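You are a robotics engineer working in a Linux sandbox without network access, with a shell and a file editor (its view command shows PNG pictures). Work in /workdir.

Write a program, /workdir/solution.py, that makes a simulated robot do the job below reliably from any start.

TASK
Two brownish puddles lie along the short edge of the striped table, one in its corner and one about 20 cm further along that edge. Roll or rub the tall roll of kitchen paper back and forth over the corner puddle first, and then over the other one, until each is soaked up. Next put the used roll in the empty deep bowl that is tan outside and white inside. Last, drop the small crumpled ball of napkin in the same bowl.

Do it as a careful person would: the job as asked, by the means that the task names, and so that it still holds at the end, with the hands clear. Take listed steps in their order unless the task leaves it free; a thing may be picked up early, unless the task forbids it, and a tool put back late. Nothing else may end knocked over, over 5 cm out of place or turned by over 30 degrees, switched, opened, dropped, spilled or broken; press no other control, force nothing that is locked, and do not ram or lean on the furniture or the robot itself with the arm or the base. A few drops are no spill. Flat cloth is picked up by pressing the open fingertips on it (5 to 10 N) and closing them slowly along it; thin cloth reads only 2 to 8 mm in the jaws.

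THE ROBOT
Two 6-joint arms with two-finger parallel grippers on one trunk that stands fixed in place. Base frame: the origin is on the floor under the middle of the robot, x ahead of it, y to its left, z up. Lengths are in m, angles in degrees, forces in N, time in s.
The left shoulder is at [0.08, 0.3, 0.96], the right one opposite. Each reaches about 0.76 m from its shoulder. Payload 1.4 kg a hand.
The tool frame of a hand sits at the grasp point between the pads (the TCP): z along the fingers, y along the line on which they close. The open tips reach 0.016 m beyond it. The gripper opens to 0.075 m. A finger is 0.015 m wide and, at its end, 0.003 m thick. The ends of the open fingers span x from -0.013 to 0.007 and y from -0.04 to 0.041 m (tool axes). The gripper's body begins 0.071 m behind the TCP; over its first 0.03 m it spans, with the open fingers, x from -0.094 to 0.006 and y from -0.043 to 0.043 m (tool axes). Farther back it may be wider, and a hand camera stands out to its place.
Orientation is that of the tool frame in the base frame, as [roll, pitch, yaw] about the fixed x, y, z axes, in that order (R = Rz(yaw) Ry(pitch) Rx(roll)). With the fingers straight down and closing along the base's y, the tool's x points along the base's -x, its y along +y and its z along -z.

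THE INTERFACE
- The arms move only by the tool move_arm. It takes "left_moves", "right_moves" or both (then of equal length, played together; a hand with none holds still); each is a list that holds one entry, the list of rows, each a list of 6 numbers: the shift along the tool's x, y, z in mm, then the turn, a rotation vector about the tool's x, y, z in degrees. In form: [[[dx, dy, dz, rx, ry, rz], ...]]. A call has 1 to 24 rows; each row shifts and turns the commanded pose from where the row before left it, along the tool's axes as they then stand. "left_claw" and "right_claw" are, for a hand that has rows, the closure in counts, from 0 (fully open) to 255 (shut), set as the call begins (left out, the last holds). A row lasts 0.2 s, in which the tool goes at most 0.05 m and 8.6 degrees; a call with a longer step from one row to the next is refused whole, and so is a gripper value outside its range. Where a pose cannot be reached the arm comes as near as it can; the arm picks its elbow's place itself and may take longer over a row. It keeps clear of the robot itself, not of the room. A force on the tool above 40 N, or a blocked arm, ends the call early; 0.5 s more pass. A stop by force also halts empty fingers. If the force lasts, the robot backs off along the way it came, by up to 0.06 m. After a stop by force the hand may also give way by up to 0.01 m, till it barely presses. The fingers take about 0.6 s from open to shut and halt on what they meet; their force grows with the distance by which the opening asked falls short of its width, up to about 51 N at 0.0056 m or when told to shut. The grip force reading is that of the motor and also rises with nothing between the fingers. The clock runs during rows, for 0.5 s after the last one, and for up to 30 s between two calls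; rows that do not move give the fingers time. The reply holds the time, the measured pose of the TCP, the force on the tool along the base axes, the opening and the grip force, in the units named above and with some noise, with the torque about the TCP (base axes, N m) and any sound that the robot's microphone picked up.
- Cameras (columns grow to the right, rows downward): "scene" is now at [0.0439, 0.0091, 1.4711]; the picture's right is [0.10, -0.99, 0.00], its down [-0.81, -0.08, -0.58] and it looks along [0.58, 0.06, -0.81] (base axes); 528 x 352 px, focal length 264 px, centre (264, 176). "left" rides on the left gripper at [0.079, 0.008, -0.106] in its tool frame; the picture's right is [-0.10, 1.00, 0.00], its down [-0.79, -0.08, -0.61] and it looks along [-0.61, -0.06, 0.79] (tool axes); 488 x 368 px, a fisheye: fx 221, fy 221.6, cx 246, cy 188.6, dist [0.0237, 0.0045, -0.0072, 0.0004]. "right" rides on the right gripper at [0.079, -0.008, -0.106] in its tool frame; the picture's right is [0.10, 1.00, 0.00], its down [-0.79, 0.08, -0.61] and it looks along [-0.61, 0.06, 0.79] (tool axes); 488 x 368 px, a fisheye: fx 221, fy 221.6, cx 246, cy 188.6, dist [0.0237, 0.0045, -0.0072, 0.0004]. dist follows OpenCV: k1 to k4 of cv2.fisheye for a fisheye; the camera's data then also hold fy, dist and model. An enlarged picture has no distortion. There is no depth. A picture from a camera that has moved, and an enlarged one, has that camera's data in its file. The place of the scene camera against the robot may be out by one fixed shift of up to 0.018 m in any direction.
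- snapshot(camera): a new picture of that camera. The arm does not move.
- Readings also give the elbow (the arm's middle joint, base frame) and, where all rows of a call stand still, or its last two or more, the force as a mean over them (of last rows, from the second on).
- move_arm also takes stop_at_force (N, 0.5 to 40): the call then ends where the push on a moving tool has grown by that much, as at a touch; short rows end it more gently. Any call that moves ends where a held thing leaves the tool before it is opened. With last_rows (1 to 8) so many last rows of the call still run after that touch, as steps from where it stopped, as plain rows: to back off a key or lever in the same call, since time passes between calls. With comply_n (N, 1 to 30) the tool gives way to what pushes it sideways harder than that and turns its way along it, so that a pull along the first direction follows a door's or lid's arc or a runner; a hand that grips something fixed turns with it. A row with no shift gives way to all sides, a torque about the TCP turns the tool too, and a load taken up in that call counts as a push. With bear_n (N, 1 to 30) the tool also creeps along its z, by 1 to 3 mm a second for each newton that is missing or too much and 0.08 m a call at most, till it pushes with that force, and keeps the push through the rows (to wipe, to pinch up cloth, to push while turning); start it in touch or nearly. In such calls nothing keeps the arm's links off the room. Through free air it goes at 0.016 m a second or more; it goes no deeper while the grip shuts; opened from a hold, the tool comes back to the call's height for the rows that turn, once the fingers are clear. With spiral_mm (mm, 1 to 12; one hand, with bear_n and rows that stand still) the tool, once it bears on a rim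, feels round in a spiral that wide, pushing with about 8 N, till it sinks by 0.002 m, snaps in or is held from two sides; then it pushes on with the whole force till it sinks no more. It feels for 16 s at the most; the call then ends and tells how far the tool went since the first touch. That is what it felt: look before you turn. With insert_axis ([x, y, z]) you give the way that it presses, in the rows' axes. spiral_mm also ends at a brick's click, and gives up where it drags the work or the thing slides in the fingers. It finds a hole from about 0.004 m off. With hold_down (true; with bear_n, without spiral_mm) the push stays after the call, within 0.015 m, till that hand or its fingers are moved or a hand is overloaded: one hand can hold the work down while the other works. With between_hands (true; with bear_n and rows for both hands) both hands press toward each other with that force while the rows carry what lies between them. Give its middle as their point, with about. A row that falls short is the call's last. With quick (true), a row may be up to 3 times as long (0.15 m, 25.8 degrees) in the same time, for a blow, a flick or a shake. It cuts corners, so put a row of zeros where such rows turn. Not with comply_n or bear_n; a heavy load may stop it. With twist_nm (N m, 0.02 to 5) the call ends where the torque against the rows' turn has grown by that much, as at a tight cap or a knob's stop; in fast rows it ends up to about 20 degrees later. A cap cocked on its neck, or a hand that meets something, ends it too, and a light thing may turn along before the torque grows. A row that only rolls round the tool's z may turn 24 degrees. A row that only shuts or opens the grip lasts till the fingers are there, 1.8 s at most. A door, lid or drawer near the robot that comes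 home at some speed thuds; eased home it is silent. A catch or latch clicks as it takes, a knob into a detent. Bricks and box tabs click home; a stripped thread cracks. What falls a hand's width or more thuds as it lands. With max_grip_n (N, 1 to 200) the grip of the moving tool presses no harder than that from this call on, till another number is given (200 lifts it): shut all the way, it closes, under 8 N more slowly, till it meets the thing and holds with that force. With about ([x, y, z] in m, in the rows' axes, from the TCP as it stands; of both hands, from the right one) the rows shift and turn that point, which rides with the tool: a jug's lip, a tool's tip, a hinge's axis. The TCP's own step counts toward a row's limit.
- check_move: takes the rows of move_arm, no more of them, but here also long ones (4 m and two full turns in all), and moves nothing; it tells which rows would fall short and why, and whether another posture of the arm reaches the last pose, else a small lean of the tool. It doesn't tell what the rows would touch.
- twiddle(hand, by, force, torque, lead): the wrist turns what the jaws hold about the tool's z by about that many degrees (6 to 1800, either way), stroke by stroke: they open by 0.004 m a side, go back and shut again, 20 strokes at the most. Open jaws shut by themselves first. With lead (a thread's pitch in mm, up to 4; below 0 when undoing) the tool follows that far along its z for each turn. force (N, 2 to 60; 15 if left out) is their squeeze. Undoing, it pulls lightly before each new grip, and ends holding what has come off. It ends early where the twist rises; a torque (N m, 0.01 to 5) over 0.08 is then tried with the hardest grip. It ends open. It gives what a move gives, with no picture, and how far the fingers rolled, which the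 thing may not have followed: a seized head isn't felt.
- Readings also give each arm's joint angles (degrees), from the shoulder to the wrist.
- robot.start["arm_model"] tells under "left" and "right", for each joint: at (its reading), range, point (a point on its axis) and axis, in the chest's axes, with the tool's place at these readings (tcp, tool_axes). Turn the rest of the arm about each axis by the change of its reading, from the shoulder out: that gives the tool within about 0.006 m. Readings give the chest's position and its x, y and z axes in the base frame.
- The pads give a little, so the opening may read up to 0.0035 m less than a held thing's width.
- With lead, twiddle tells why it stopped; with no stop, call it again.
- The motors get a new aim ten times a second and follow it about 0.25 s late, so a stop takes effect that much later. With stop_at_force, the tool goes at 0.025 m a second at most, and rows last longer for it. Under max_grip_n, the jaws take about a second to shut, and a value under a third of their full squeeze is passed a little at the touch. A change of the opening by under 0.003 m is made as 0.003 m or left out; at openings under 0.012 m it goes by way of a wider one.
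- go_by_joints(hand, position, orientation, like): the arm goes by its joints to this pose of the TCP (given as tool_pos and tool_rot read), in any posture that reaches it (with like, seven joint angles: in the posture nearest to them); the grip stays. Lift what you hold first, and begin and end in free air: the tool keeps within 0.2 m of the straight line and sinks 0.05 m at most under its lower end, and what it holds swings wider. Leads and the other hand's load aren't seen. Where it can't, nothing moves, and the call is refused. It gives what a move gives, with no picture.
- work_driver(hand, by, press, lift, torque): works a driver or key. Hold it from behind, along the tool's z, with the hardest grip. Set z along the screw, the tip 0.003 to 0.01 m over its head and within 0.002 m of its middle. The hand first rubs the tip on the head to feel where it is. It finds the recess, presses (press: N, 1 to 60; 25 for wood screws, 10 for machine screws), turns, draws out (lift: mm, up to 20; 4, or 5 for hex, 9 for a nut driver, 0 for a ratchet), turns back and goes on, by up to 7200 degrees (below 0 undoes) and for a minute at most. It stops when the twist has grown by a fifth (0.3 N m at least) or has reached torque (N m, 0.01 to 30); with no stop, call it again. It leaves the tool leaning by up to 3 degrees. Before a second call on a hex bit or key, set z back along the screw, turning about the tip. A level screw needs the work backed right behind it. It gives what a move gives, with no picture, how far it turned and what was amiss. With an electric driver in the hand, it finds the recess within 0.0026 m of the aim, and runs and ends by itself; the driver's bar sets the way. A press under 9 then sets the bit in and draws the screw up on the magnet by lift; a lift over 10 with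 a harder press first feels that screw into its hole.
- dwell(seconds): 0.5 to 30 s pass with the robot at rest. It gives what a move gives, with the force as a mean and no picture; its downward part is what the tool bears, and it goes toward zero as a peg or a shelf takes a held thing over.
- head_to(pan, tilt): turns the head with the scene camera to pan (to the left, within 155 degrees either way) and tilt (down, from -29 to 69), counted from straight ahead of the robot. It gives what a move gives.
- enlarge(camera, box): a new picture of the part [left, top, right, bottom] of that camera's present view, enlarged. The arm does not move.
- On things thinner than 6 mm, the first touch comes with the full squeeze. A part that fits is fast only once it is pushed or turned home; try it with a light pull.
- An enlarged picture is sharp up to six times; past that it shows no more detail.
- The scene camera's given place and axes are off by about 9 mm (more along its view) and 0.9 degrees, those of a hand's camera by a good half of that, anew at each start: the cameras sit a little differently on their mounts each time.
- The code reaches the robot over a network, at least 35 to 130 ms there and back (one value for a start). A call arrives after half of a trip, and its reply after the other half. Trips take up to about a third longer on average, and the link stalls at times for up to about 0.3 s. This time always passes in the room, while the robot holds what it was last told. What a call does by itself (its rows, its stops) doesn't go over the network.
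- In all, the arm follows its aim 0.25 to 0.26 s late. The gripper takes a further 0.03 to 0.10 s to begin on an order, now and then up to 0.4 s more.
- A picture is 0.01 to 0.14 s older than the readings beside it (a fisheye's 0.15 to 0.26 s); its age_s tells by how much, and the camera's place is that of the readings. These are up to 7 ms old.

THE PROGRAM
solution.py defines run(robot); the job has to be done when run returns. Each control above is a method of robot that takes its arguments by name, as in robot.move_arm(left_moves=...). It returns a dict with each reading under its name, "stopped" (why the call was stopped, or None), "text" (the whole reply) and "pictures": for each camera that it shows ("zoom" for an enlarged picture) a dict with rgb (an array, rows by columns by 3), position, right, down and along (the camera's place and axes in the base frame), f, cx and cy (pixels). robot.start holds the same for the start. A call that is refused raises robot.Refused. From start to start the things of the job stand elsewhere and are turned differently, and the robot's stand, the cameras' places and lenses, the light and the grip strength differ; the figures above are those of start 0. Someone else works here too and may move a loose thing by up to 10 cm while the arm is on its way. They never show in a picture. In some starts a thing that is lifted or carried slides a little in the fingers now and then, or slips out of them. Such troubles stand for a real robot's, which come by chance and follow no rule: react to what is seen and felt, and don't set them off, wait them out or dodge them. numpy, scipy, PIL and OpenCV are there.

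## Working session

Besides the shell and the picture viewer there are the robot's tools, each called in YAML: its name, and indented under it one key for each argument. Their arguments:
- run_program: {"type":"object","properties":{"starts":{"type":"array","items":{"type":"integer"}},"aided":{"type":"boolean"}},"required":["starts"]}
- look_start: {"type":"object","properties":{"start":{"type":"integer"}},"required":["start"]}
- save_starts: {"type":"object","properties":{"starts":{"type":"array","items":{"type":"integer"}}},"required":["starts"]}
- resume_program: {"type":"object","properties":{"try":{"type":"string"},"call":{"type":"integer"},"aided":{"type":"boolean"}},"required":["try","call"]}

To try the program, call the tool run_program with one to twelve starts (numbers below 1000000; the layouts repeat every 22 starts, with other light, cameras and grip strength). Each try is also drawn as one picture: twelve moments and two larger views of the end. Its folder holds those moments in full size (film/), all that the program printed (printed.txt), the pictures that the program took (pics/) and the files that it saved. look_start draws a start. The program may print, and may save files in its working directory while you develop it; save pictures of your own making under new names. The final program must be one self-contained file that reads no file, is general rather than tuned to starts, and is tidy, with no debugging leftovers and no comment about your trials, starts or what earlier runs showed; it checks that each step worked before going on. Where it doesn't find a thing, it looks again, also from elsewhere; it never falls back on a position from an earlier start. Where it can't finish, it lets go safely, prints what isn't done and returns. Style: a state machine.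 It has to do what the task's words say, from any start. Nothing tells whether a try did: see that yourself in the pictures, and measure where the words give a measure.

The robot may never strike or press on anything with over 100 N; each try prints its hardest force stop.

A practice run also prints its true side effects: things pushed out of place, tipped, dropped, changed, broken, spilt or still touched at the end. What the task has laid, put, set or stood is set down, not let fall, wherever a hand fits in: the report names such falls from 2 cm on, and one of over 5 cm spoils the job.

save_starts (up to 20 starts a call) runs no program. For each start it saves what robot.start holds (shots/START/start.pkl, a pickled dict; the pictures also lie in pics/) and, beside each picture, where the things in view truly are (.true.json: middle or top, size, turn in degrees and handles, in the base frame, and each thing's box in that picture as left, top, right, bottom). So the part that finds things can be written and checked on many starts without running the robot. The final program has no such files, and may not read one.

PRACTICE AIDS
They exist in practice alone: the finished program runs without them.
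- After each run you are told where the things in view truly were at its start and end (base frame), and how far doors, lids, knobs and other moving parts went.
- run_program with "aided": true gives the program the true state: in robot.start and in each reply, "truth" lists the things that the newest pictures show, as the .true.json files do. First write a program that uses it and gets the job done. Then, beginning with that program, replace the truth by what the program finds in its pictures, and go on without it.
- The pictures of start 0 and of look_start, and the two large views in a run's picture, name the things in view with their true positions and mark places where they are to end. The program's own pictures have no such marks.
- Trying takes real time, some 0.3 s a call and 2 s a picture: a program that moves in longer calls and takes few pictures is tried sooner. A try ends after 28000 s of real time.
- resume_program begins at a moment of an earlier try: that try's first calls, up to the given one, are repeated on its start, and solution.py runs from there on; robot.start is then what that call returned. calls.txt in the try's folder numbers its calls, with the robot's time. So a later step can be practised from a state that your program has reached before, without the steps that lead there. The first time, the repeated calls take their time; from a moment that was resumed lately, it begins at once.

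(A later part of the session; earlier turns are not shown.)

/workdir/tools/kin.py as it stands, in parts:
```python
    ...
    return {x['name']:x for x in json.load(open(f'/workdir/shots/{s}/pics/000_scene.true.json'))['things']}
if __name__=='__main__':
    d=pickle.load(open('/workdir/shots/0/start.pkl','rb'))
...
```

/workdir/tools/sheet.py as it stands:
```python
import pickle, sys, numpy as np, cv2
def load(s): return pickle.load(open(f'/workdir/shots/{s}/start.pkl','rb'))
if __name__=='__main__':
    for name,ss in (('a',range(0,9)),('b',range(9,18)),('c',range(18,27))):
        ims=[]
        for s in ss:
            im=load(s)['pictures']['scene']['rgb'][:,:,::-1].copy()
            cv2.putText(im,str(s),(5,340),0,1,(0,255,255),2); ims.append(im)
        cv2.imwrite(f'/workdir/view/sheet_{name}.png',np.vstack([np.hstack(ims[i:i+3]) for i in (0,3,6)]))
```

```bash
cd /workdir; cut -c1-420 runs/005_start0/printed.txt | head -60; ls runs/005_start0/pics/*.png; cat > tools/mont.py <<'E'
import cv2,sys,numpy as np,os
def mont(fs,out,cols=3,scale=1.0):
    ims=[]
    for f in fs:
        im=cv2.imread(f) if isinstance(f,str) else f
        im=cv2.resize(im,None,fx=scale,fy=scale,interpolation=cv2.INTER_AREA if scale<1 else cv2.INTER_CUBIC)
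        if isinstance(f,str): cv2.putText(im,os.path.basename(f)[:-4],(3,14),0,0.5,(0,255,255),1)
        ims.append(im)
    h=max(i.shape[0] for i in ims);w=max(i.shape[1] for i in ims)
    rows=(len(ims)+cols-1)//cols
    S=np.zeros((rows*h,cols*w,3),np.uint8)
    for k,i in enumerate(ims): S[k//cols*h:k//cols*h+i.shape[0],k%cols*w:k%cols*w+i.shape[1]]=i
    cv2.imwrite(out,S)
if __name__=='__main__':
    mont(sys.argv[3:],'/workdir/view/m.png',int(sys.argv[1]),float(sys.argv[2]))
E
python3 tools/mont.py 3 1 runs/005_start0/pics/*zoom.png $(ls runs/005_start0/pics/*left.png | tail -2)
```

```text
1.8 None err [ 3.  -1.5 -5.2] [ 0.   0.6 -0.2] [-4.7, -1.5, -6.5] [0.3, 11.2, 0.0, 65.0, 84.4, 90.1, 0.1] []
time_s: 1.8
left_tool_pos: [0.393, 0.2985, 1.0948]
left_tool_rot: [-180.0, 19.4, 179.8]
left_ft_force: [-4.7, -1.5, -6.5]
left_ft_torque: [0.01, -0.12, 0.03]
left_finger_gap: 0.075
left_finger_force: 0.0
left_joint angles: [0.3, 11.2, 0.0, 65.0, 84.4, 90.1, 0.1]
left_elbow: [0.1311, 0.2998, 1.219]
right_tool_pos: [0.3005, -0.2439, 0.8847]
right_tool_rot: [179.5, 0.3, 179.9]
right_ft_force: [-0.2, -0.4, -0.7]
right_ft_torque: [-0.04, -0.04, -0.03]
right_finger_gap: 0.075
right_finger_force: 0.1
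right_joint angles: [10.9, 7.6, 0.0, 118.6, 53.4, 89.6, 11.0]
right_elbow: [0.1141, -0.2897, 1.2219]
left joints allow a turn about the tool's z of: [120.0, -120.0]
chest position: [0.0001, 0.0, 0.9598]
chest axes: [[1.0, 0.0, 0.0], [0.0, 1.0, 0.0], [0.0, 0.0, 1.0]]
head pan, tilt: [5.8, 54.6]
2.5 None err [ 3.  -1.5 -4.7] [ 0.1  0.5 -0.2] [-1.6, -0.7, -3.1] [0.3, 11.1, 0.0, 64.9, 84.5, 90.1, 0.1] []
3.2 None err [ 3.  -1.3 -4.4] [ 0.1  0.5 -0.2] [-1.8, -0.1, -3.3] [0.3, 11.1, 0.0, 64.8, 84.5, 90.1, 0.1] []
4.0 None err [ 3.  -1.2 -4.4] [ 0.1  0.5 -0.2] [-1.2, -0.1, -2.7] [0.3, 11.1, 0.0, 64.8, 84.5, 90.1, 0.1] []
4.7 None err [ 2.5 -0.9 -4.2] [0.1 0.5 0. ] [-0.7, -0.5, -2.3] [-0.2, 11.1, 0.0, 64.8, 84.6, 90.0, -0.2] []
5.5 None err [ 2.5 -0.1 -4.4] [0.1 0.5 0. ] [-0.9, -1.0, -2.4] [-0.6, 11.1, 0.0, 64.8, 84.6, 89.9, -0.6] []
6.2 None err [ 2.4 -0.4 -4.2] [0.1 0.5 0. ] [1.0, -1.0, 0.6] [-1.0, 11.0, 0.0, 64.9, 84.5, 89.8, -0.9] []
6.9 None err [ 2.4  0.1 -4.3] [0.1 0.5 0. ] [-1.1, -1.0, -2.2] [-1.4, 11.0, 0.0, 64.9, 84.6, 89.7, -1.3] []
7.7 None err [ 2.6  0.2 -3.8] [0.1 0.4 0. ] [-1.8, -0.4, -3.1] [-1.8, 11.1, 0.0, 64.8, 84.6, 89.5, -1.6] []
8.4 None err [ 2.  -0.1 -3.8] [0.1 0.4 0. ] [1.2, 0.4, 0.9] [-2.1, 11.0, 0.0, 64.8, 84.6, 89.4, -1.9] []
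9.2 None err [ 1.5  1.  -3.8] [ 0.1  0.6 -0.1] [-0.2, -0.1, -2.7] [-1.9, 11.0, 0.0, 64.8, 84.8, 89.4, -1.9] []
9.9 None err [ 1.6  2.  -3.7] [ 0.1  0.6 -0.1] [-0.9, 0.7, -3.0] [-1.8, 11.1, 0.0, 64.7, 84.8, 89.5, -1.8] []
10.7 None err [ 1.8  1.4 -3.8] [ 0.   0.5 -0.1] [0.8, 0.6, -0.3] [-1.4, 11.0, 0.0, 64.8, 84.8, 89.5, -1.4] []
11.4 None err [ 1.8  1.4 -3.8] [-0.1  0.5 -0.1] [0.3, 0.3, 0.4] [-1.1, 11.0, 0.0, 64.8, 84.8, 89.5, -1.1] []
12.2 None err [ 1.9  1.8 -3.5] [-0.2  0.5 -0.2] [-0.3, 0.4, -3.0] [-0.8, 11.1, 0.0, 64.7, 84.8, 89.5, -0.9] []
12.9 None err [ 2.1  1.5 -3.1] [-0.3  0.5 -0.3] [-1.0, 0.7, -1.8] [-0.4, 11.1, 0.0, 64.6, 84.8, 89.5, -0.5] []
13.7 None err [ 1.1  0.6 -2.2] [-0.4  0.3 -0.2] [-2.8, 0.8, -5.2] [-0.3, 11.1, 0.0, 63.8, 85.4, 89.5, -0.4] []
14.4 None err [ 0.9  0.4 -0.7] [-0.4  0.  -0.3] [-6.9, 1.1, -6.6] [-0.3, 11.2, 0.0, 62.8, 86.0, 89.5, -0.4] []
15.1 None err [0.4 0.6 1. ] [-0.4 -0.3 -0.3] [-3.4, -0.4, -3.3] [-0.3, 11.2, 0.0, 61.9, 86.6, 89.5, -0.4] []
15.9 None err [-0.1  0.4  0.8] [-0.4 -0.3 -0.3] [-4.0, 0.2, -4.1] [-0.3, 11.3, 0.0, 61.3, 87.1, 89.5, -0.4] []
16.6 None err [-0.3  0.5 -0.2] [-0.4 -0.3 -0.3] [-4.0, 0.8, -5.5] [-0.3, 11.5, 0.0, 60.8, 87.4, 89.5, -0.4] []
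17.4 None err [-0.7 -0.2 -0.8] [-0.4 -0.3 -0.2] [-4.3, 0.0, -4.0] [-0.2, 11.6, 0.0, 60.4, 87.8, 89.5, -0.3] []
left hand would fall short: row 1 (row 1: the arm is stretched; short by 0.28 m and 0.0 degrees; no clear posture reaches the last pose from here)
{'stopped': None, 'text': 'every row is in reach', 'every row is in reach': '', 'truth': [{'name': 'kitchen roll', 'centre': [0.679, 0.254, 0.949], 'size': [0.068, 0.068, 0.198], 'yaw': 12.0, 'tilt': 0, 'foot_top_z': [0.85, 1.048]}, {'name': 'enamel bowl', 'centre': [0.54, -0.13, 0.915], 'size': [0.2, 0.195, 0.13], 'yaw': -90.0, 'tilt': 0, 'foot_top_z': [0.85, 0.98]}, {'name': 'crumpled napkin', 'centre': [0.723, 0.0
21.1 None err [2.3 2.6 0.4] [0.1 0.7 0.4] [5.3, -1.3, 5.1] [16.1, -11.6, 0.0, 102.0, 20.8, 77.4, -4.6] []
24.1 None err [ 1.8 -1.7 -0.2] [-0.   0.3  0. ] [4.4, -1.5, 3.3] [19.3, -17.2, 0.0, 114.3, 14.5, 70.6, -87.2] []
29.4 None err [ 1.2 -0.2 -0.3] [0.1 0.3 0.1] [4.7, -0.4, 2.4] [3.6, -7.9, 0.0, 106.2, 16.4, 56.2, 65.7] []
32.8 None err [ 1.5  0.3 -0.7] [-0.1  0.3  0.5] [-0.3, 0.4, -0.8] [3.0, -7.3, 0.0, 106.4, -9.5, 13.5, 0.7] []
35.5 None err [1.1 0.2 3.5] [-0.3 -0.3 -0. ] [3.4, 1.5, 3.6] [13.0, -34.0, 0.0, 122.4, 1.2, 82.9, 0.2] []
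37.4 None err [-3.8 -3.6 -3.1] [-0.   0.9 -0.4] [-2.4, 0.0, -0.5] [5.1, 3.7, 0.0, 127.8, -30.6, 90.8, 0.3] []
38.4 None err [-1.9 -4.2  2.8] [-0.1 -0.3 -0.3] [-7.2, -0.8, -1.5] [5.0, 15.9, 0.0, 113.0, -29.1, 90.7, 0.2] []
39.7 None err [ 1.  -0.9  1.8] [-0.2 -0.8  0. ] [1.7, -0.5, 1.7] [4.0, -3.4, 0.0, 99.4, 23.3, 89.9, 0.1] []
time_s: 39.7
left_tool_pos: [0.501, 0.2691, 1.1018]
left_tool_rot: [-179.7, 60.8, 176.3]
left_ft_force: [1.7, -0.5, 1.7]
left_ft_torque: [0.0, -0.09, 0.05]
left_finger_gap: 0.075
left_finger_force: 0.2
runs/005_start0/pics/000_left.png
runs/005_start0/pics/000_right.png
runs/005_start0/pics/000_scene.png
runs/005_start0/pics/031_scene.png
runs/005_start0/pics/032_zoom.png
runs/005_start0/pics/034_scene.png
runs/005_start0/pics/035_zoom.png
runs/005_start0/pics/038_scene.png
runs/005_start0/pics/039_zoom.png
runs/005_start0/pics/041_scene.png
runs/005_start0/pics/042_zoom.png
runs/005_start0/pics/045_left.png
runs/005_start0/pics/048_left.png
runs/005_start0/pics/049_zoom.png
runs/005_start0/pics/050_scene.png
runs/005_start0/pics/051_zoom.png
```

View /workdir/view/m.png

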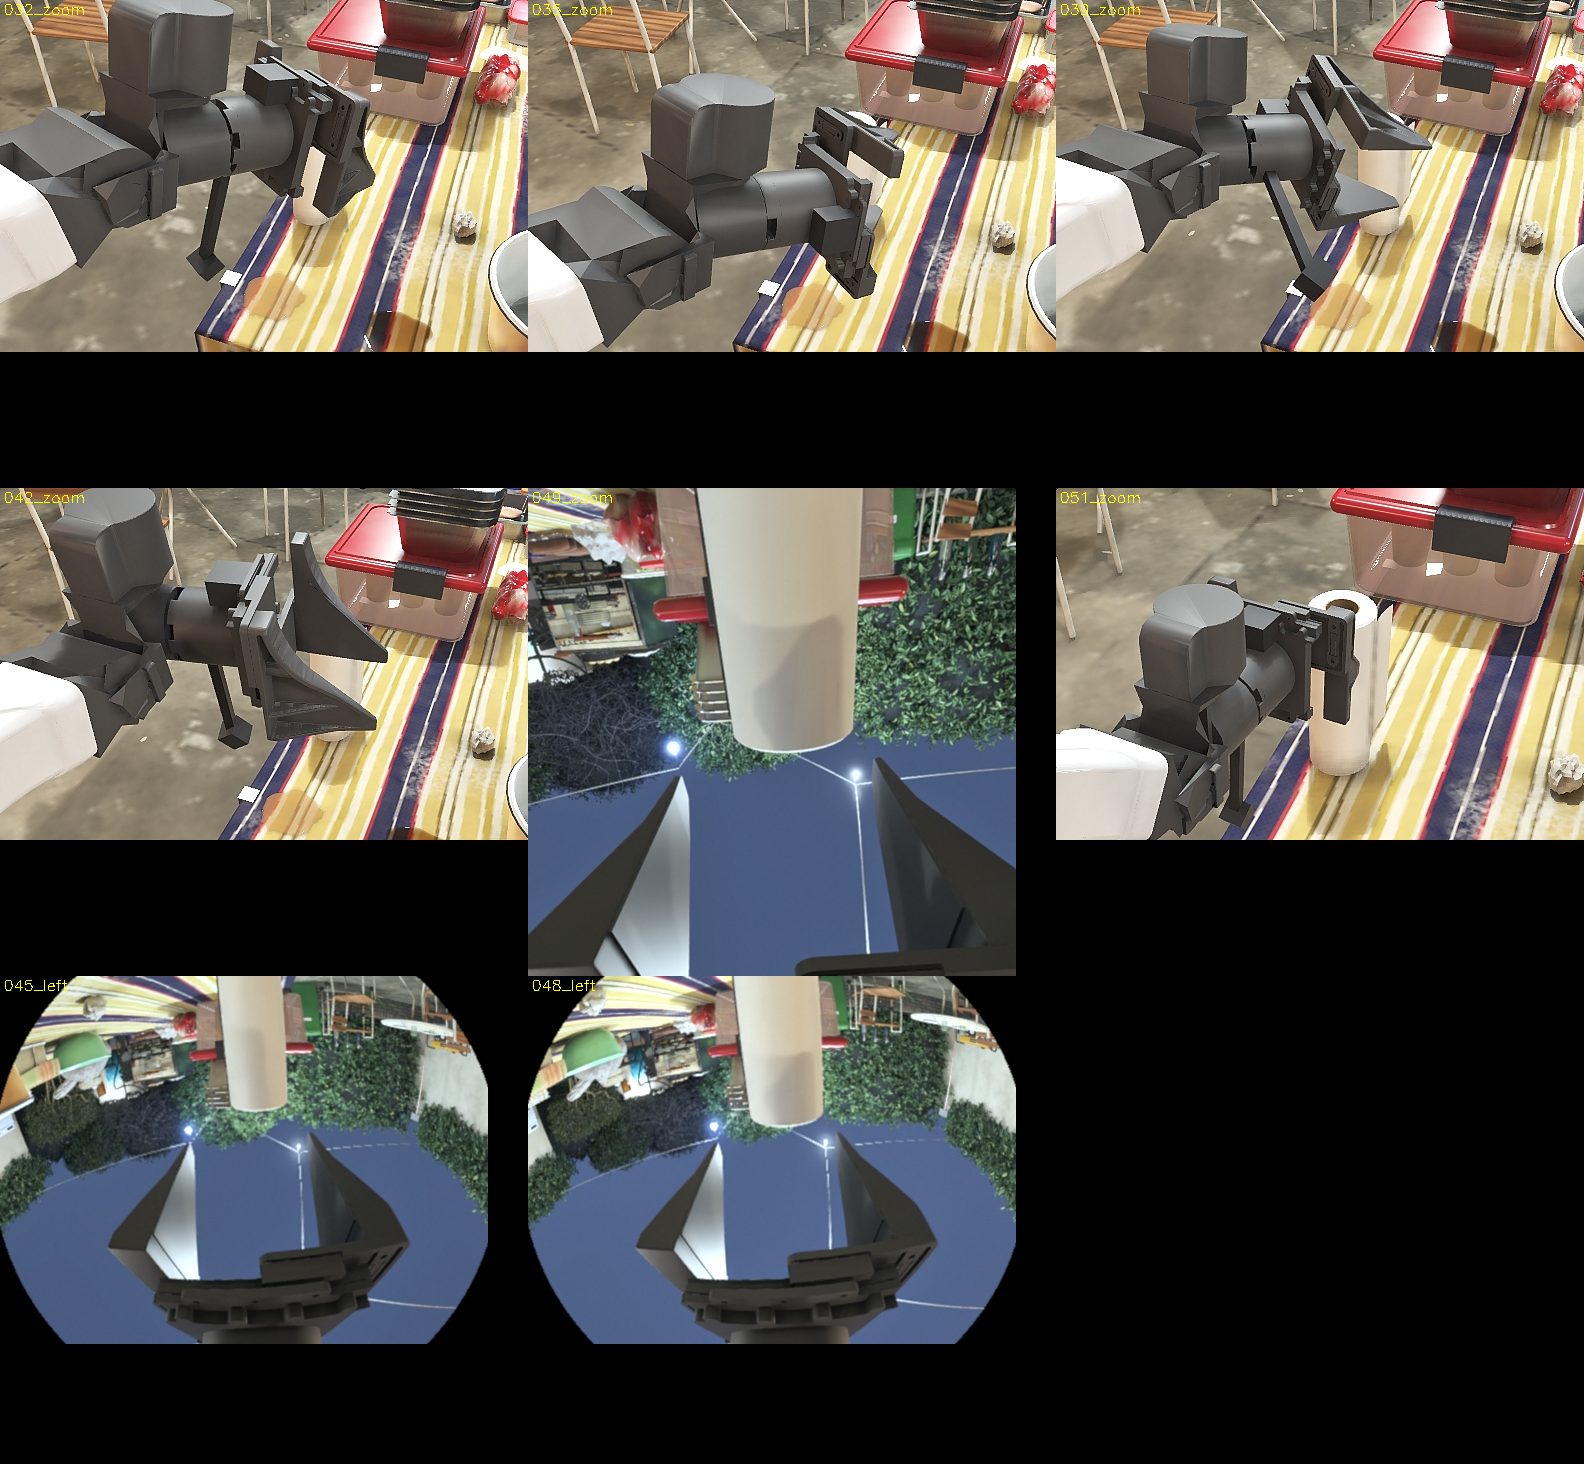

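```bash
cd /workdir; cat > tools/t1.py <<'E'
import sys;sys.path.insert(0,'/workdir/tools')
from sheet import load
from mont import mont
import numpy as np,cv2
from scipy.spatial.transform import Rotation as Rot
def proj(c,P):
    d=np.atleast_2d(P)-c['position'];x=d@c['right'];y=d@c['down'];z=d@c['along']
    r=np.hypot(x,y);th=np.arctan2(r,z);k=c['dist'];t=th*(1+k[0]*th**2+k[1]*th**4+k[2]*th**6+k[3]*th**8)
    return np.c_[c['cx']+c['f']*t*x/r,c['cy']+c['fy']*t*y/r]
ims=[]
for s in range(12):
    d=load(s);c=d['pictures']['left']
    p=np.array(d['left_tool_pos']);R=Rot.from_euler('xyz',d['left_tool_rot'],degrees=True).as_matrix()
    if s<3: print(R.T@(c['position']-p),R.T@c['right'],R.T@c['down'],R.T@c['along'])
    im=cv2.resize(c['rgb'][130:368,90:420,::-1],None,fx=1.6,fy=1.6,interpolation=cv2.INTER_CUBIC)
    for P in ([0,.0375,0],[0,-.0375,0],[0.007,.0375,.016],[0.007,-.0375,.016],[-0.013,.0375,.016],[-0.013,-.0375,.016]):
        u=proj(c,p+R@P)[0];cv2.circle(im,(int((u[0]-90)*1.6),int((u[1]-130)*1.6)),2,(0,255,0),-1)
    ims.append(im)
mont(ims,'/workdir/view/m.png',3)
E
python3 tools/t1.py
```

```text
[ 0.07867681  0.00746383 -0.10603241] [-0.09596194  0.99539207  0.00114391] [-0.78777097 -0.07520711 -0.6113228 ] [-0.60851927 -0.05959068  0.7913744 ]
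[ 0.07928383  0.00859561 -0.10641038] [-9.71544613e-02  9.95285065e-01  2.21483682e-04] [-0.78714209 -0.0766035  -0.61188901] [-0.60901049 -0.0596397   0.79093462]
[ 0.08044288  0.00815193 -0.10602367] [-0.09627951  0.99539446 -0.00117684] [-0.7876544  -0.07693619 -0.61129387] [-0.6085699  -0.05792015  0.7913915 ]
```

View /workdir/view/m.png

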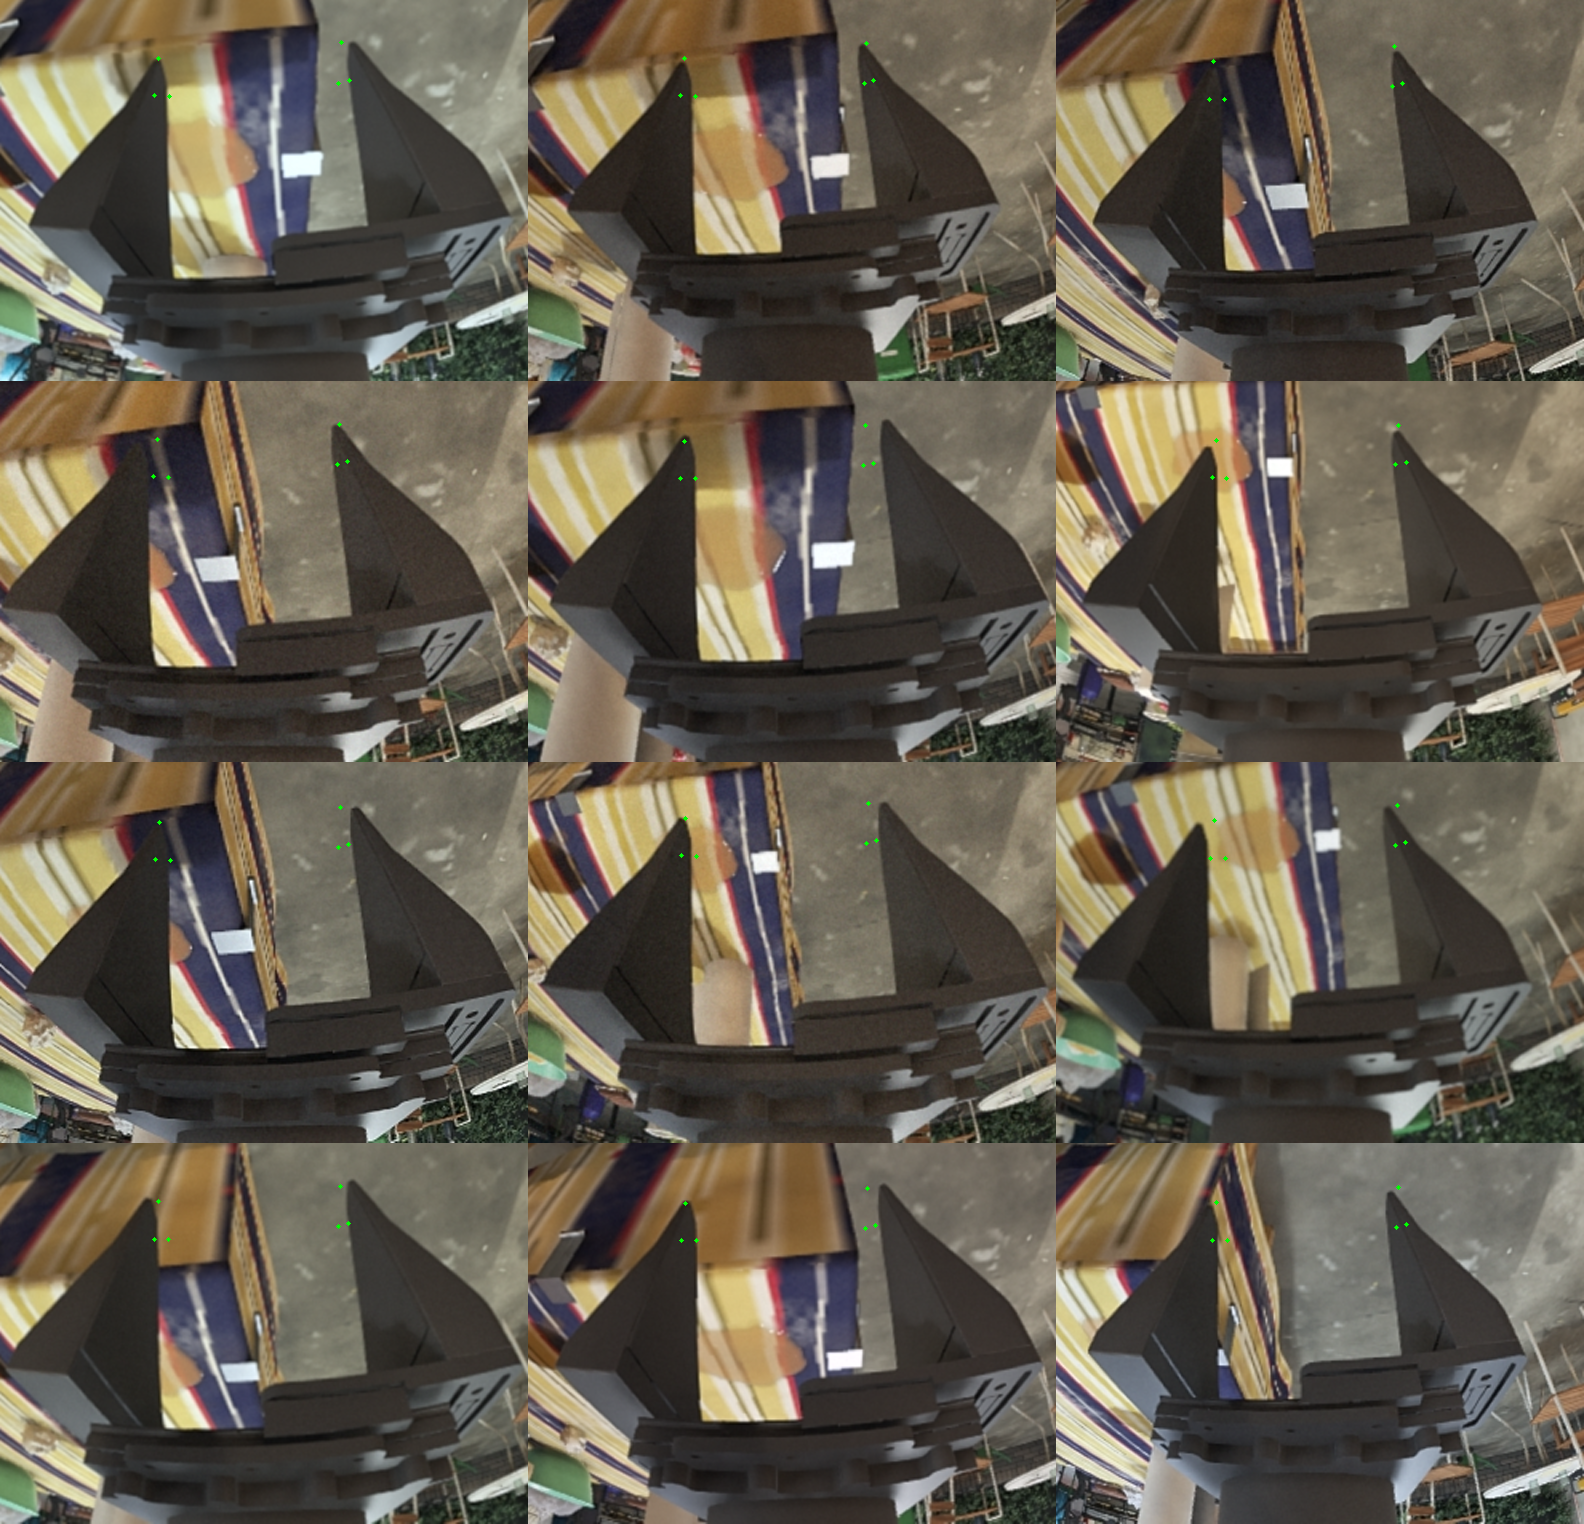

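```bash
cd /workdir; cat > tools/t2.py <<'E'
import sys;sys.path.insert(0,'/workdir/tools')
from sheet import load
import numpy as np,cv2
im=load(0)['pictures']['left']['rgb'][140:320,100:420,::-1]
im=cv2.resize(im,None,fx=5,fy=5,interpolation=cv2.INTER_CUBIC)
im=(255*(im/255.)**0.7).astype(np.uint8)
for x in range(100,420,20):
    cv2.line(im,((x-100)*5+2,0),((x-100)*5+2,12),(0,255,0));cv2.putText(im,str(x),((x-100)*5,26),0,0.45,(0,255,0))
for y in range(140,320,20):
    cv2.line(im,(0,(y-140)*5+2),(12,(y-140)*5+2),(0,255,0));cv2.putText(im,str(y),(14,(y-140)*5+6),0,0.45,(0,255,0))
cv2.imwrite('/workdir/view/m.png',im)
E
python3 tools/t2.py
```

```text
(no output)
```

View /workdir/view/m.png

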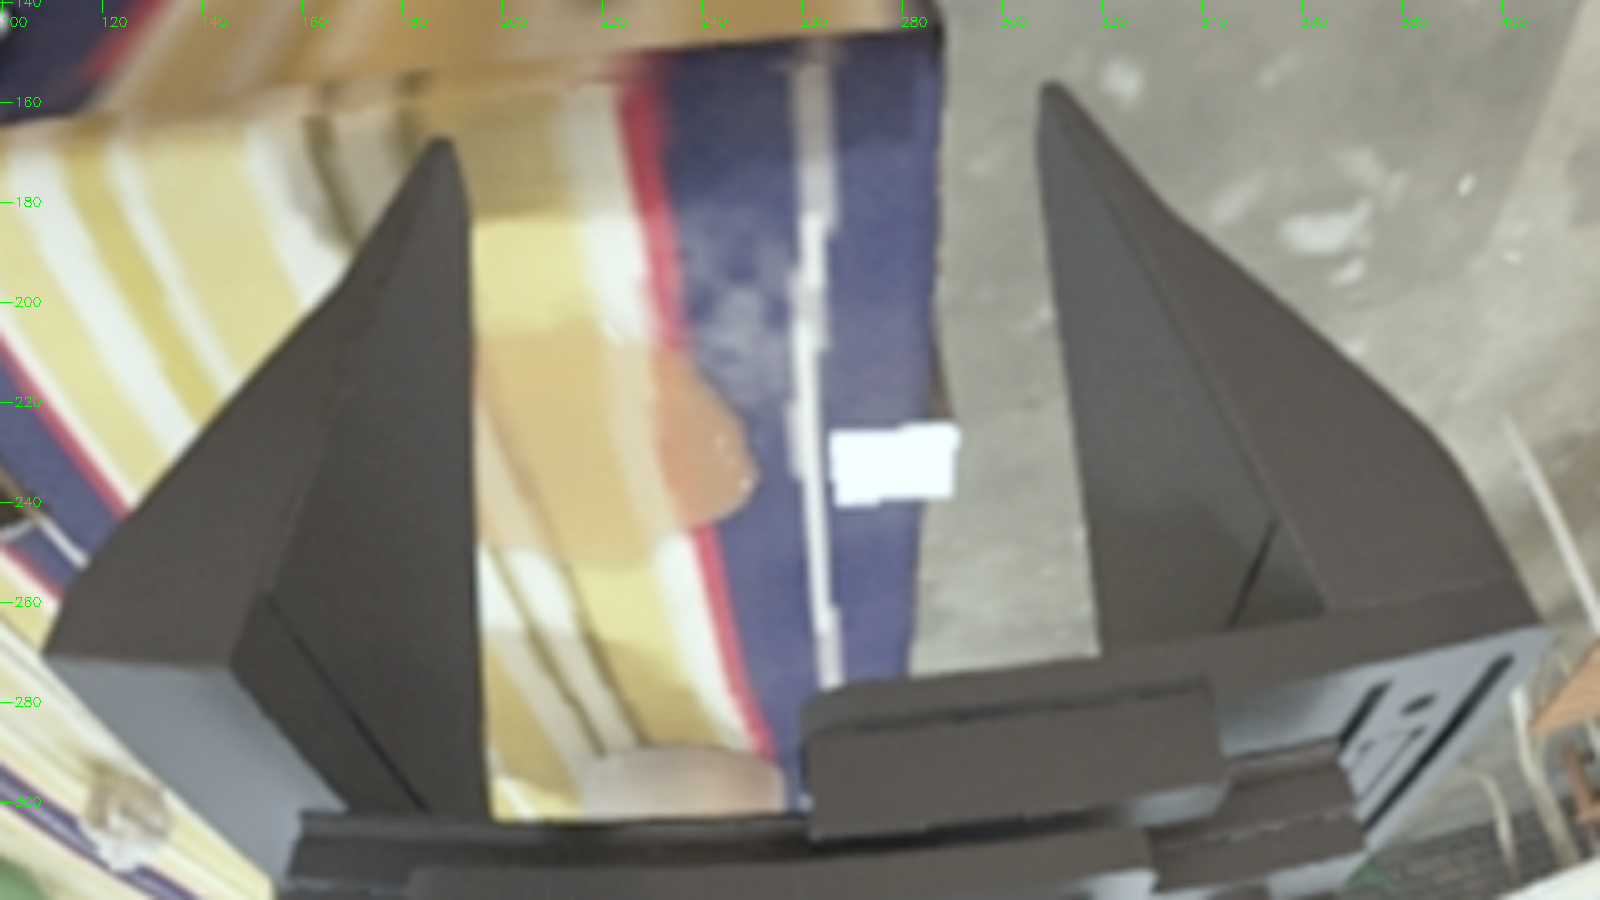

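```bash
cd /workdir; cat > tools/fingers.py <<'E'
import sys;sys.path.insert(0,'/workdir/tools')
from sheet import load
from mont import mont
import numpy as np,cv2
from scipy.spatial.transform import Rotation as Rot
from scipy.optimize import least_squares
from scipy.ndimage import map_coordinates
def toolcam(d,h):
    c=d['pictures'][h];p=np.array(d[h+'_tool_pos']);R=Rot.from_euler('xyz',d[h+'_tool_rot'],degrees=True).as_matrix()
    return c,R.T@(c['position']-p),R.T@np.c_[c['right'],c['down'],c['along']]
def proj(c,o,A,P):
    x,y,z=np.moveaxis((P-o)@A,-1,0)
    r=np.hypot(x,y);th=np.arctan2(r,z);k=c['dist'];t=th*(1+k[0]*th**2+k[1]*th**4+k[2]*th**6+k[3]*th**8)
    return np.stack([c['cx']+c['f']*t*x/r,c['cy']+c['fy']*t*y/r],-1)
def ray(c,A,u):
    x=(u[0]-c['cx'])/c['f'];y=(u[1]-c['cy'])/c['fy'];t=np.hypot(x,y);th=t;k=c['dist']
    for i in range(10): th=t/(1+k[0]*th**2+k[1]*th**4+k[2]*th**6+k[3]*th**8)
    return A@np.array([np.sin(th)*x/t,np.sin(th)*y/t,np.cos(th)])
c,o,A=toolcam(load(0),'left')
px=lambda p:np.array(p)/5+[100-0.4,140-0.4]
tips=[px((443,138)),px((1050,80))]
s=least_squares(lambda s:np.r_[(proj(c,o+s,A,np.array([[.005,-.039,.016],[.005,.039,.016]]))-tips).ravel(),s*100],np.zeros(3)).x
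print(s)
for nm,pts,ax,val in (('inL',[(470,200),(476,500),(494,820)],1,-.0375),('inR',[(1036,150),(1070,420),(1102,650)],1,.0375),('outL',[(430,140),(340,290),(90,565),(45,655)],0,.006),('outR',[(1062,85),(1170,210),(1440,435),(1510,570)],0,.006)):
    for p in pts:
        r=ray(c,A,px(p));print(nm,(1000*(o+s+r*(val-o[ax]-s[ax])/r[ax])).round(1))
E
python3 tools/fingers.py
```

```text
[-0.00360724 -0.00191807  0.00273115]
inL [ -5.1 -37.5  15.1]
inL [-30.2 -37.5 -15.4]
inL [-56.2 -37.5 -47.9]
inR [-4.3 37.5 15.1]
inR [-25.4  37.5 -12.8]
inR [-37.3  37.5 -38.6]
outL [  6.  -39.8  13. ]
outL [  6.  -43.5 -16.2]
outL [  6.  -58.8 -53. ]
outL [  6.  -59.5 -62.9]
outR [ 6.  40.  13.9]
outR [  6.   45.3 -13.2]
outR [  6.   60.5 -48. ]
outR [  6.   60.3 -62.8]
```

```bash
cd /workdir; cat >> tools/fingers.py <<'E'
def verts(m):
    # inner: 3 vertices (x at fixed z), outer: (y at z) with free knee z
    inner=np.array([[m[0],37.5,13],[m[1],37.5,-10],[m[2],37.5,-35]])
    outer=np.array([[m[8],m[3],12],[m[8],m[4],m[6]],[m[8],m[5],-46]])
    tip=np.array([[m[7],38.3,16],[m[7],39.2,16]])
    return inner/1000,outer/1000,tip/1000
def samples(m):
    P=[];T=[]
    for sg in (-1,1):
        for k,(V,n) in enumerate(zip(verts(m),(8,8,2))):
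            V=V*[1,sg,1]
            for a,b in zip(V[:-1],V[1:]):
                for t in (np.arange(n)+.5)/n: P.append(a+(b-a)*t);T.append((b-a)/np.linalg.norm(b-a)*sg*(1,-1,-1)[k])
    return np.array(P),np.array(T)
data=[]
for s in range(40):
    d=load(s)
    for h in('left','right'):
        c,o,A=toolcam(d,h);g=cv2.GaussianBlur(c['rgb'].astype(np.float32).max(2),(0,0),0.7);data.append((c,o,A,g))
m=np.array([-6.5,-25,-42,40,44.4,58,-14.7,5,6.])
def normals(c,o,A,P,T):
    u=proj(c,o,A,P);t=proj(c,o,A,P+T*1e-3)-u;t/=np.linalg.norm(t,axis=1)[:,None]
    return u,np.c_[t[:,1],-t[:,0]]
def val(g,u): return map_coordinates(g,[u[...,1],u[...,0]],order=1)
S=np.zeros((len(data),6));P,T=samples(m)
G=np.stack(np.meshgrid(*[np.arange(-9,9.1,1.)/1000]*3),-1).reshape(-1,3)
for i,(c,o,A,g) in enumerate(data):
    u,n=normals(c,o,A,P,T);U=proj(c,o,A,P[None]-G[:,None])
    sc=np.tanh(np.log((val(g,U+2*n)+10)/(val(g,U-2*n)+10))*3).mean(1)
    S[i,:3]=G[np.argmax(sc)]*1000
print(S[:6])
def cam(i,s):
    c,o,A,g=data[i];return c,o+s[:3]/1000,A@Rot.from_rotvec(np.radians(s[3:])).as_matrix()
for it in range(4):
    P,T=samples(m);obs=[]
    for i,(c,o,A,g) in enumerate(data):
        u,n=normals(*cam(i,S[i]),P,T);ts=np.arange(-3,3.01,.1)
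        pr=val(g,u[:,None]+n[:,None]*(ts[None,:,None]+.5))-val(g,u[:,None]+n[:,None]*(ts[None,:,None]-.5))
        k=pr.argmax(1);obs.append((u+n*ts[k][:,None],n,(pr.max(1)>6)*1.))
    def res(x):
        m=x[:9];S=x[9:].reshape(-1,6);P,_=samples(m)
        return np.concatenate([np.r_[((proj(*cam(i,S[i]),P)-e)*n).sum(1)*w/.5,S[i]/[3,3,3,.3,.3,.3]] for i,(e,n,w) in enumerate(obs)])
    from scipy.sparse import lil_matrix
    L=len(P)+6;sp=lil_matrix((L*len(data),9+6*len(data)));sp[:,:9]=1
    for i in range(len(data)):sp[i*L:(i+1)*L,9+6*i:15+6*i]=1
    r=least_squares(res,np.r_[m,S.ravel()],jac_sparsity=sp,loss='soft_l1',max_nfev=25);m=r.x[:9];S=r.x[9:].reshape(-1,6)
    R_=r.fun.reshape(len(data),L)[:,:-6]*.5
    print(m.round(1),np.sqrt((R_**2).mean()),S.mean(0).round(2),S.std(0).round(2))
print(np.median(R_,0).round(1))
print(S[0::2].mean(0),S[1::2].mean(0),np.abs(S).max(0),np.linalg.norm(S[:,:3],axis=1).round(1))
ims=[]
for i in range(0,24,2):
    im=cv2.resize(data[i][0]['rgb'][130:368,90:420,::-1],None,fx=1.6,fy=1.6,interpolation=cv2.INTER_CUBIC)
    for u in proj(*cam(i,S[i]),P): cv2.circle(im,(int((u[0]-90+.5)*1.6),int((u[1]-130+.5)*1.6)),1,(0,255,0),-1)
    ims.append(im)
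mont(ims[:6],'/workdir/view/m.png',3)
E
time python3 tools/fingers.py | tail -n +16
```

```text
[[ 6. -1. -9.  0.  0.  0.]
 [ 0. -9.  0.  0.  0.  0.]
 [-4. -8.  1.  0.  0.  0.]
 [-5. -9.  0.  0.  0.  0.]
 [-6. -9.  9.  0.  0.  0.]
 [-9. -9. -3.  0.  0.  0.]]
[ -6.7 -24.8 -37.6  45.7  45.8  64.1  -8.    8.9   3.9] 0.9585807909317454 [ 0.98 -2.19  0.19 -0.   -0.02 -0.11] [7.48 7.74 6.83 0.48 0.22 0.89]
[ -5.2 -19.5 -32.   48.6  48.6  68.5  -5.9   8.   -0.1] 0.9217535614201836 [ 0.97 -2.6  -1.15 -0.01 -0.03 -0.12] [7.53 8.82 8.04 0.69 0.32 1.37]
[ -6.6 -17.5 -29.8  52.4  51.7  75.9  -0.8   8.6  -5.1] 0.9159645995574862 [ 1.32 -3.06 -1.12  0.09  0.06 -0.08] [8.39 8.97 8.79 0.94 0.93 2.17]
[ -8.  -16.2 -28.1  54.6  54.   81.7   4.5   9.4  -8.9] 0.8514339055901121 [ 1.59 -2.86 -1.23  0.1  -0.07  0.06] [9.53 9.54 9.43 1.14 1.65 2.51]
[0. 0. 0. 0. 0. 0. 0. 0. 0. 0. 0. 0. 0. 0. 0. 0. 0. 0. 0. 0. 0. 0. 0. 0.
 0. 0. 0. 0. 0. 0. 0. 0. 0. 0. 0. 0. 0. 0. 0. 0. 0. 0. 0. 0. 0. 0. 0. 0.
 0. 0. 0. 0. 0. 0. 0. 0. 0. 0. 0. 0. 0. 0. 0. 0. 0. 0. 0. 0.]
[ 2.60615452 -2.36028733  1.27698086 -0.05057398  0.09939426  0.20033301] [ 0.58040601 -3.36678753 -3.72901234  0.25466923 -0.23918086 -0.08909514] [31.87046454 22.4499893  35.84409237  9.95066482  7.39088409 12.60456185] [ 6.8 15.   9.9 14.3 13.7 17.6 15.9 16.7 15.2 12.6 10.2 18.7 10.6 17.4
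  6.1  6.3 22.9 15.3  3.8 20.7 16.6 16.1 14.5 13.7 14.2 32.2 14.7 14.3
  1.7 19.  26.7 12.1 19.1 17.4 17.2  7.1 13.8 12.3 10.6 37.8 32.6 29.9
  4.3 19.7 17.  15.4 18.9 17.1 15.8 24.5 21.7 11.9 12.4 14.2 15.  24.
 12.5  2.9 23.3 17.4 15.2 15.1 15.6 13.2  5.3 13.5 18.1 11.9  4.7 15.2
 12.5 16.7 20.7 16.3 14.  13.6 18.6 13.3 22.1 16.9]
real	0m25.630s
user	0m25.239s
sys	0m0.347s
```

View /workdir/view/m.png

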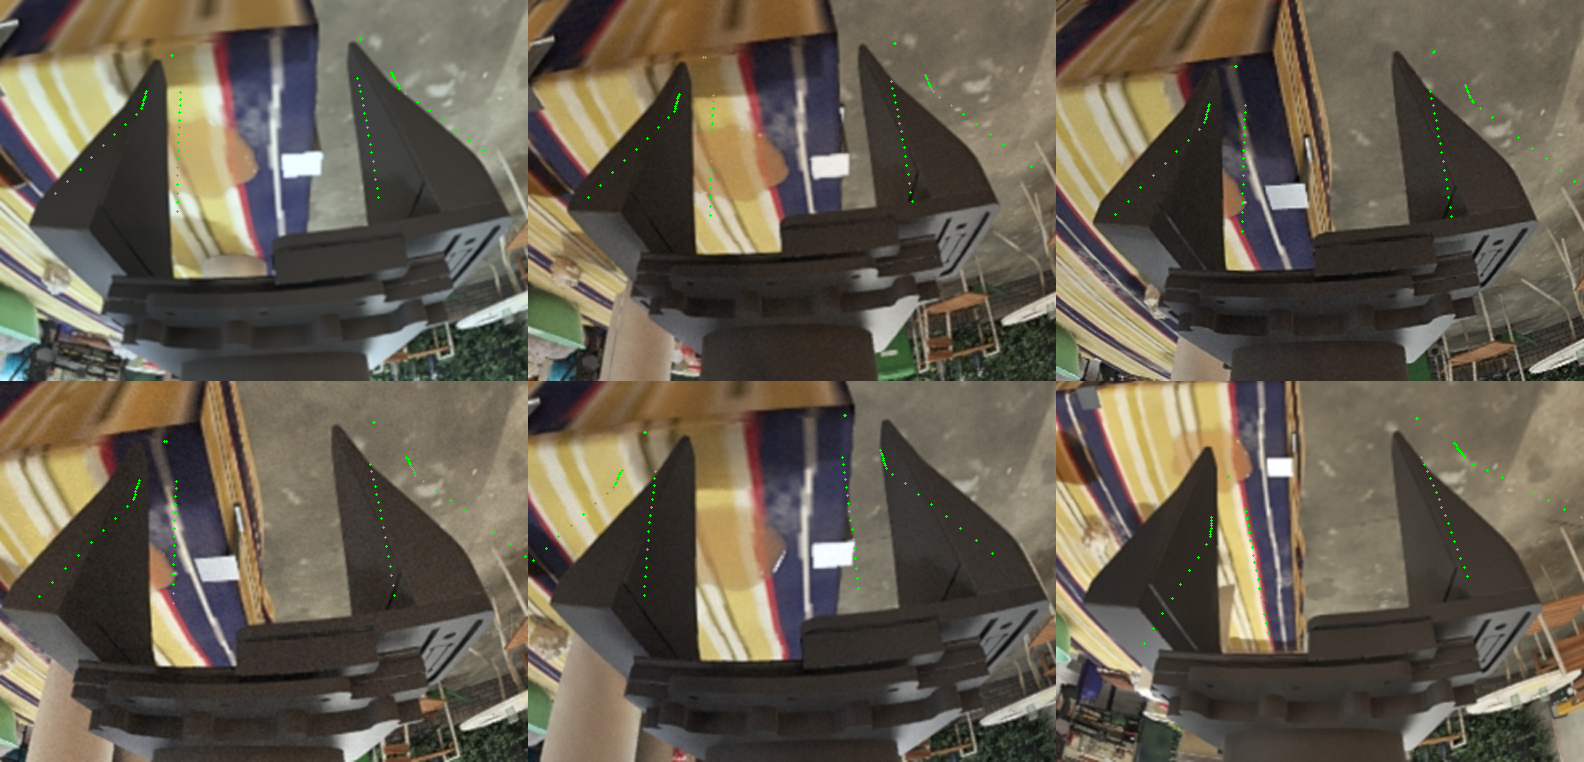

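```bash
cd /workdir; sed -i 's/return u,np.c_\[t\[:,1\],-t\[:,0\]\]/return u,np.c_[-t[:,1],t[:,0]]/' tools/fingers.py; time python3 tools/fingers.py | tail -n +16
```

```text
[[-4. -2.  3.  0.  0.  0.]
 [ 6. -5. -9.  0.  0.  0.]
 [ 2.  2. -6.  0.  0.  0.]
 [ 6.  2. -8.  0.  0.  0.]
 [ 1.  0. -4.  0.  0.  0.]
 [ 3.  2.  5.  0.  0.  0.]]
[ -7.3 -24.4 -39.9  39.3  44.1  56.8 -15.4   4.9   7.7] 0.6012456835495749 [-0.07  0.16 -1.11  0.02  0.18  0.06] [4.51 2.93 4.61 0.32 0.24 0.31]
[ -7.4 -24.5 -40.   39.4  44.1  57.  -14.9   5.    7.7] 0.6105262583590894 [ 0.    0.13 -0.95  0.02  0.18  0.04] [4.56 2.94 4.6  0.31 0.23 0.33]
[ -7.4 -24.4 -40.   39.4  44.   57.  -14.9   5.    7.7] 0.6065410689731993 [ 0.01  0.11 -0.94  0.02  0.19  0.03] [4.55 2.93 4.61 0.31 0.24 0.33]
[ -7.4 -24.4 -40.   39.3  44.   56.9 -14.9   5.1   7.8] 0.5998255159781434 [ 0.02  0.11 -0.92  0.02  0.19  0.03] [4.57 2.93 4.6  0.31 0.24 0.34]
[ 0.1  0.1 -0.  -0.  -0.  -0.  -0.   0.1  0.1  0.1  0.1  0.1  0.   0.
  0.   0.   0.1  0.   0.   0.   0.1  0.1  0.1  0.1  0.   0.1  0.   0.
  0.   0.  -0.   0.   0.  -0.   0.1  0.1 -0.1 -0.2 -0.2 -0.3 -0.2  0.
  0.   0.  -0.   0.   0.   0.   0.   0.   0.   0.  -0.  -0.  -0.  -0.
  0.  -0.  -0.  -0.1  0.  -0.   0.  -0.   0.  -0.   0.1  0. ]
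[-1.40604685  0.11062863 -0.26430182  0.05461862  0.15625398  0.10890141] [ 1.44759634  0.10950643 -1.58393866 -0.01228108  0.22621389 -0.04463611] [11.58470726  8.06525493 14.28664263  0.85918464  1.34499435  1.02333807] [ 4.8 12.6  7.9  9.2  4.3  5.8  7.9  3.1  9.4  7.8  2.1 11.2  6.3  3.2
  7.8  7.   5.8  6.  10.4  4.9  6.5  4.1  7.6  4.4 15.5  7.9  6.6 12.6
  5.6  3.8 11.7  9.7  3.4  5.1 10.1  4.9  5.4  5.6  2.1  2.5  5.1  3.5
  5.   5.6 10.4  8.1  5.7  6.4  2.8  2.   0.7  6.1  4.5  2.5  8.3  8.1
  2.1  8.7 10.9  9.1 10.2  7.3  1.3 10.6  2.4  5.4  3.7  7.   3.5  7.9
  6.3 14.4  8.1  3.9  3.5  3.6  8.2  5.8 11.2  4.3]
real	0m22.106s
user	0m22.011s
sys	0m0.229s
```

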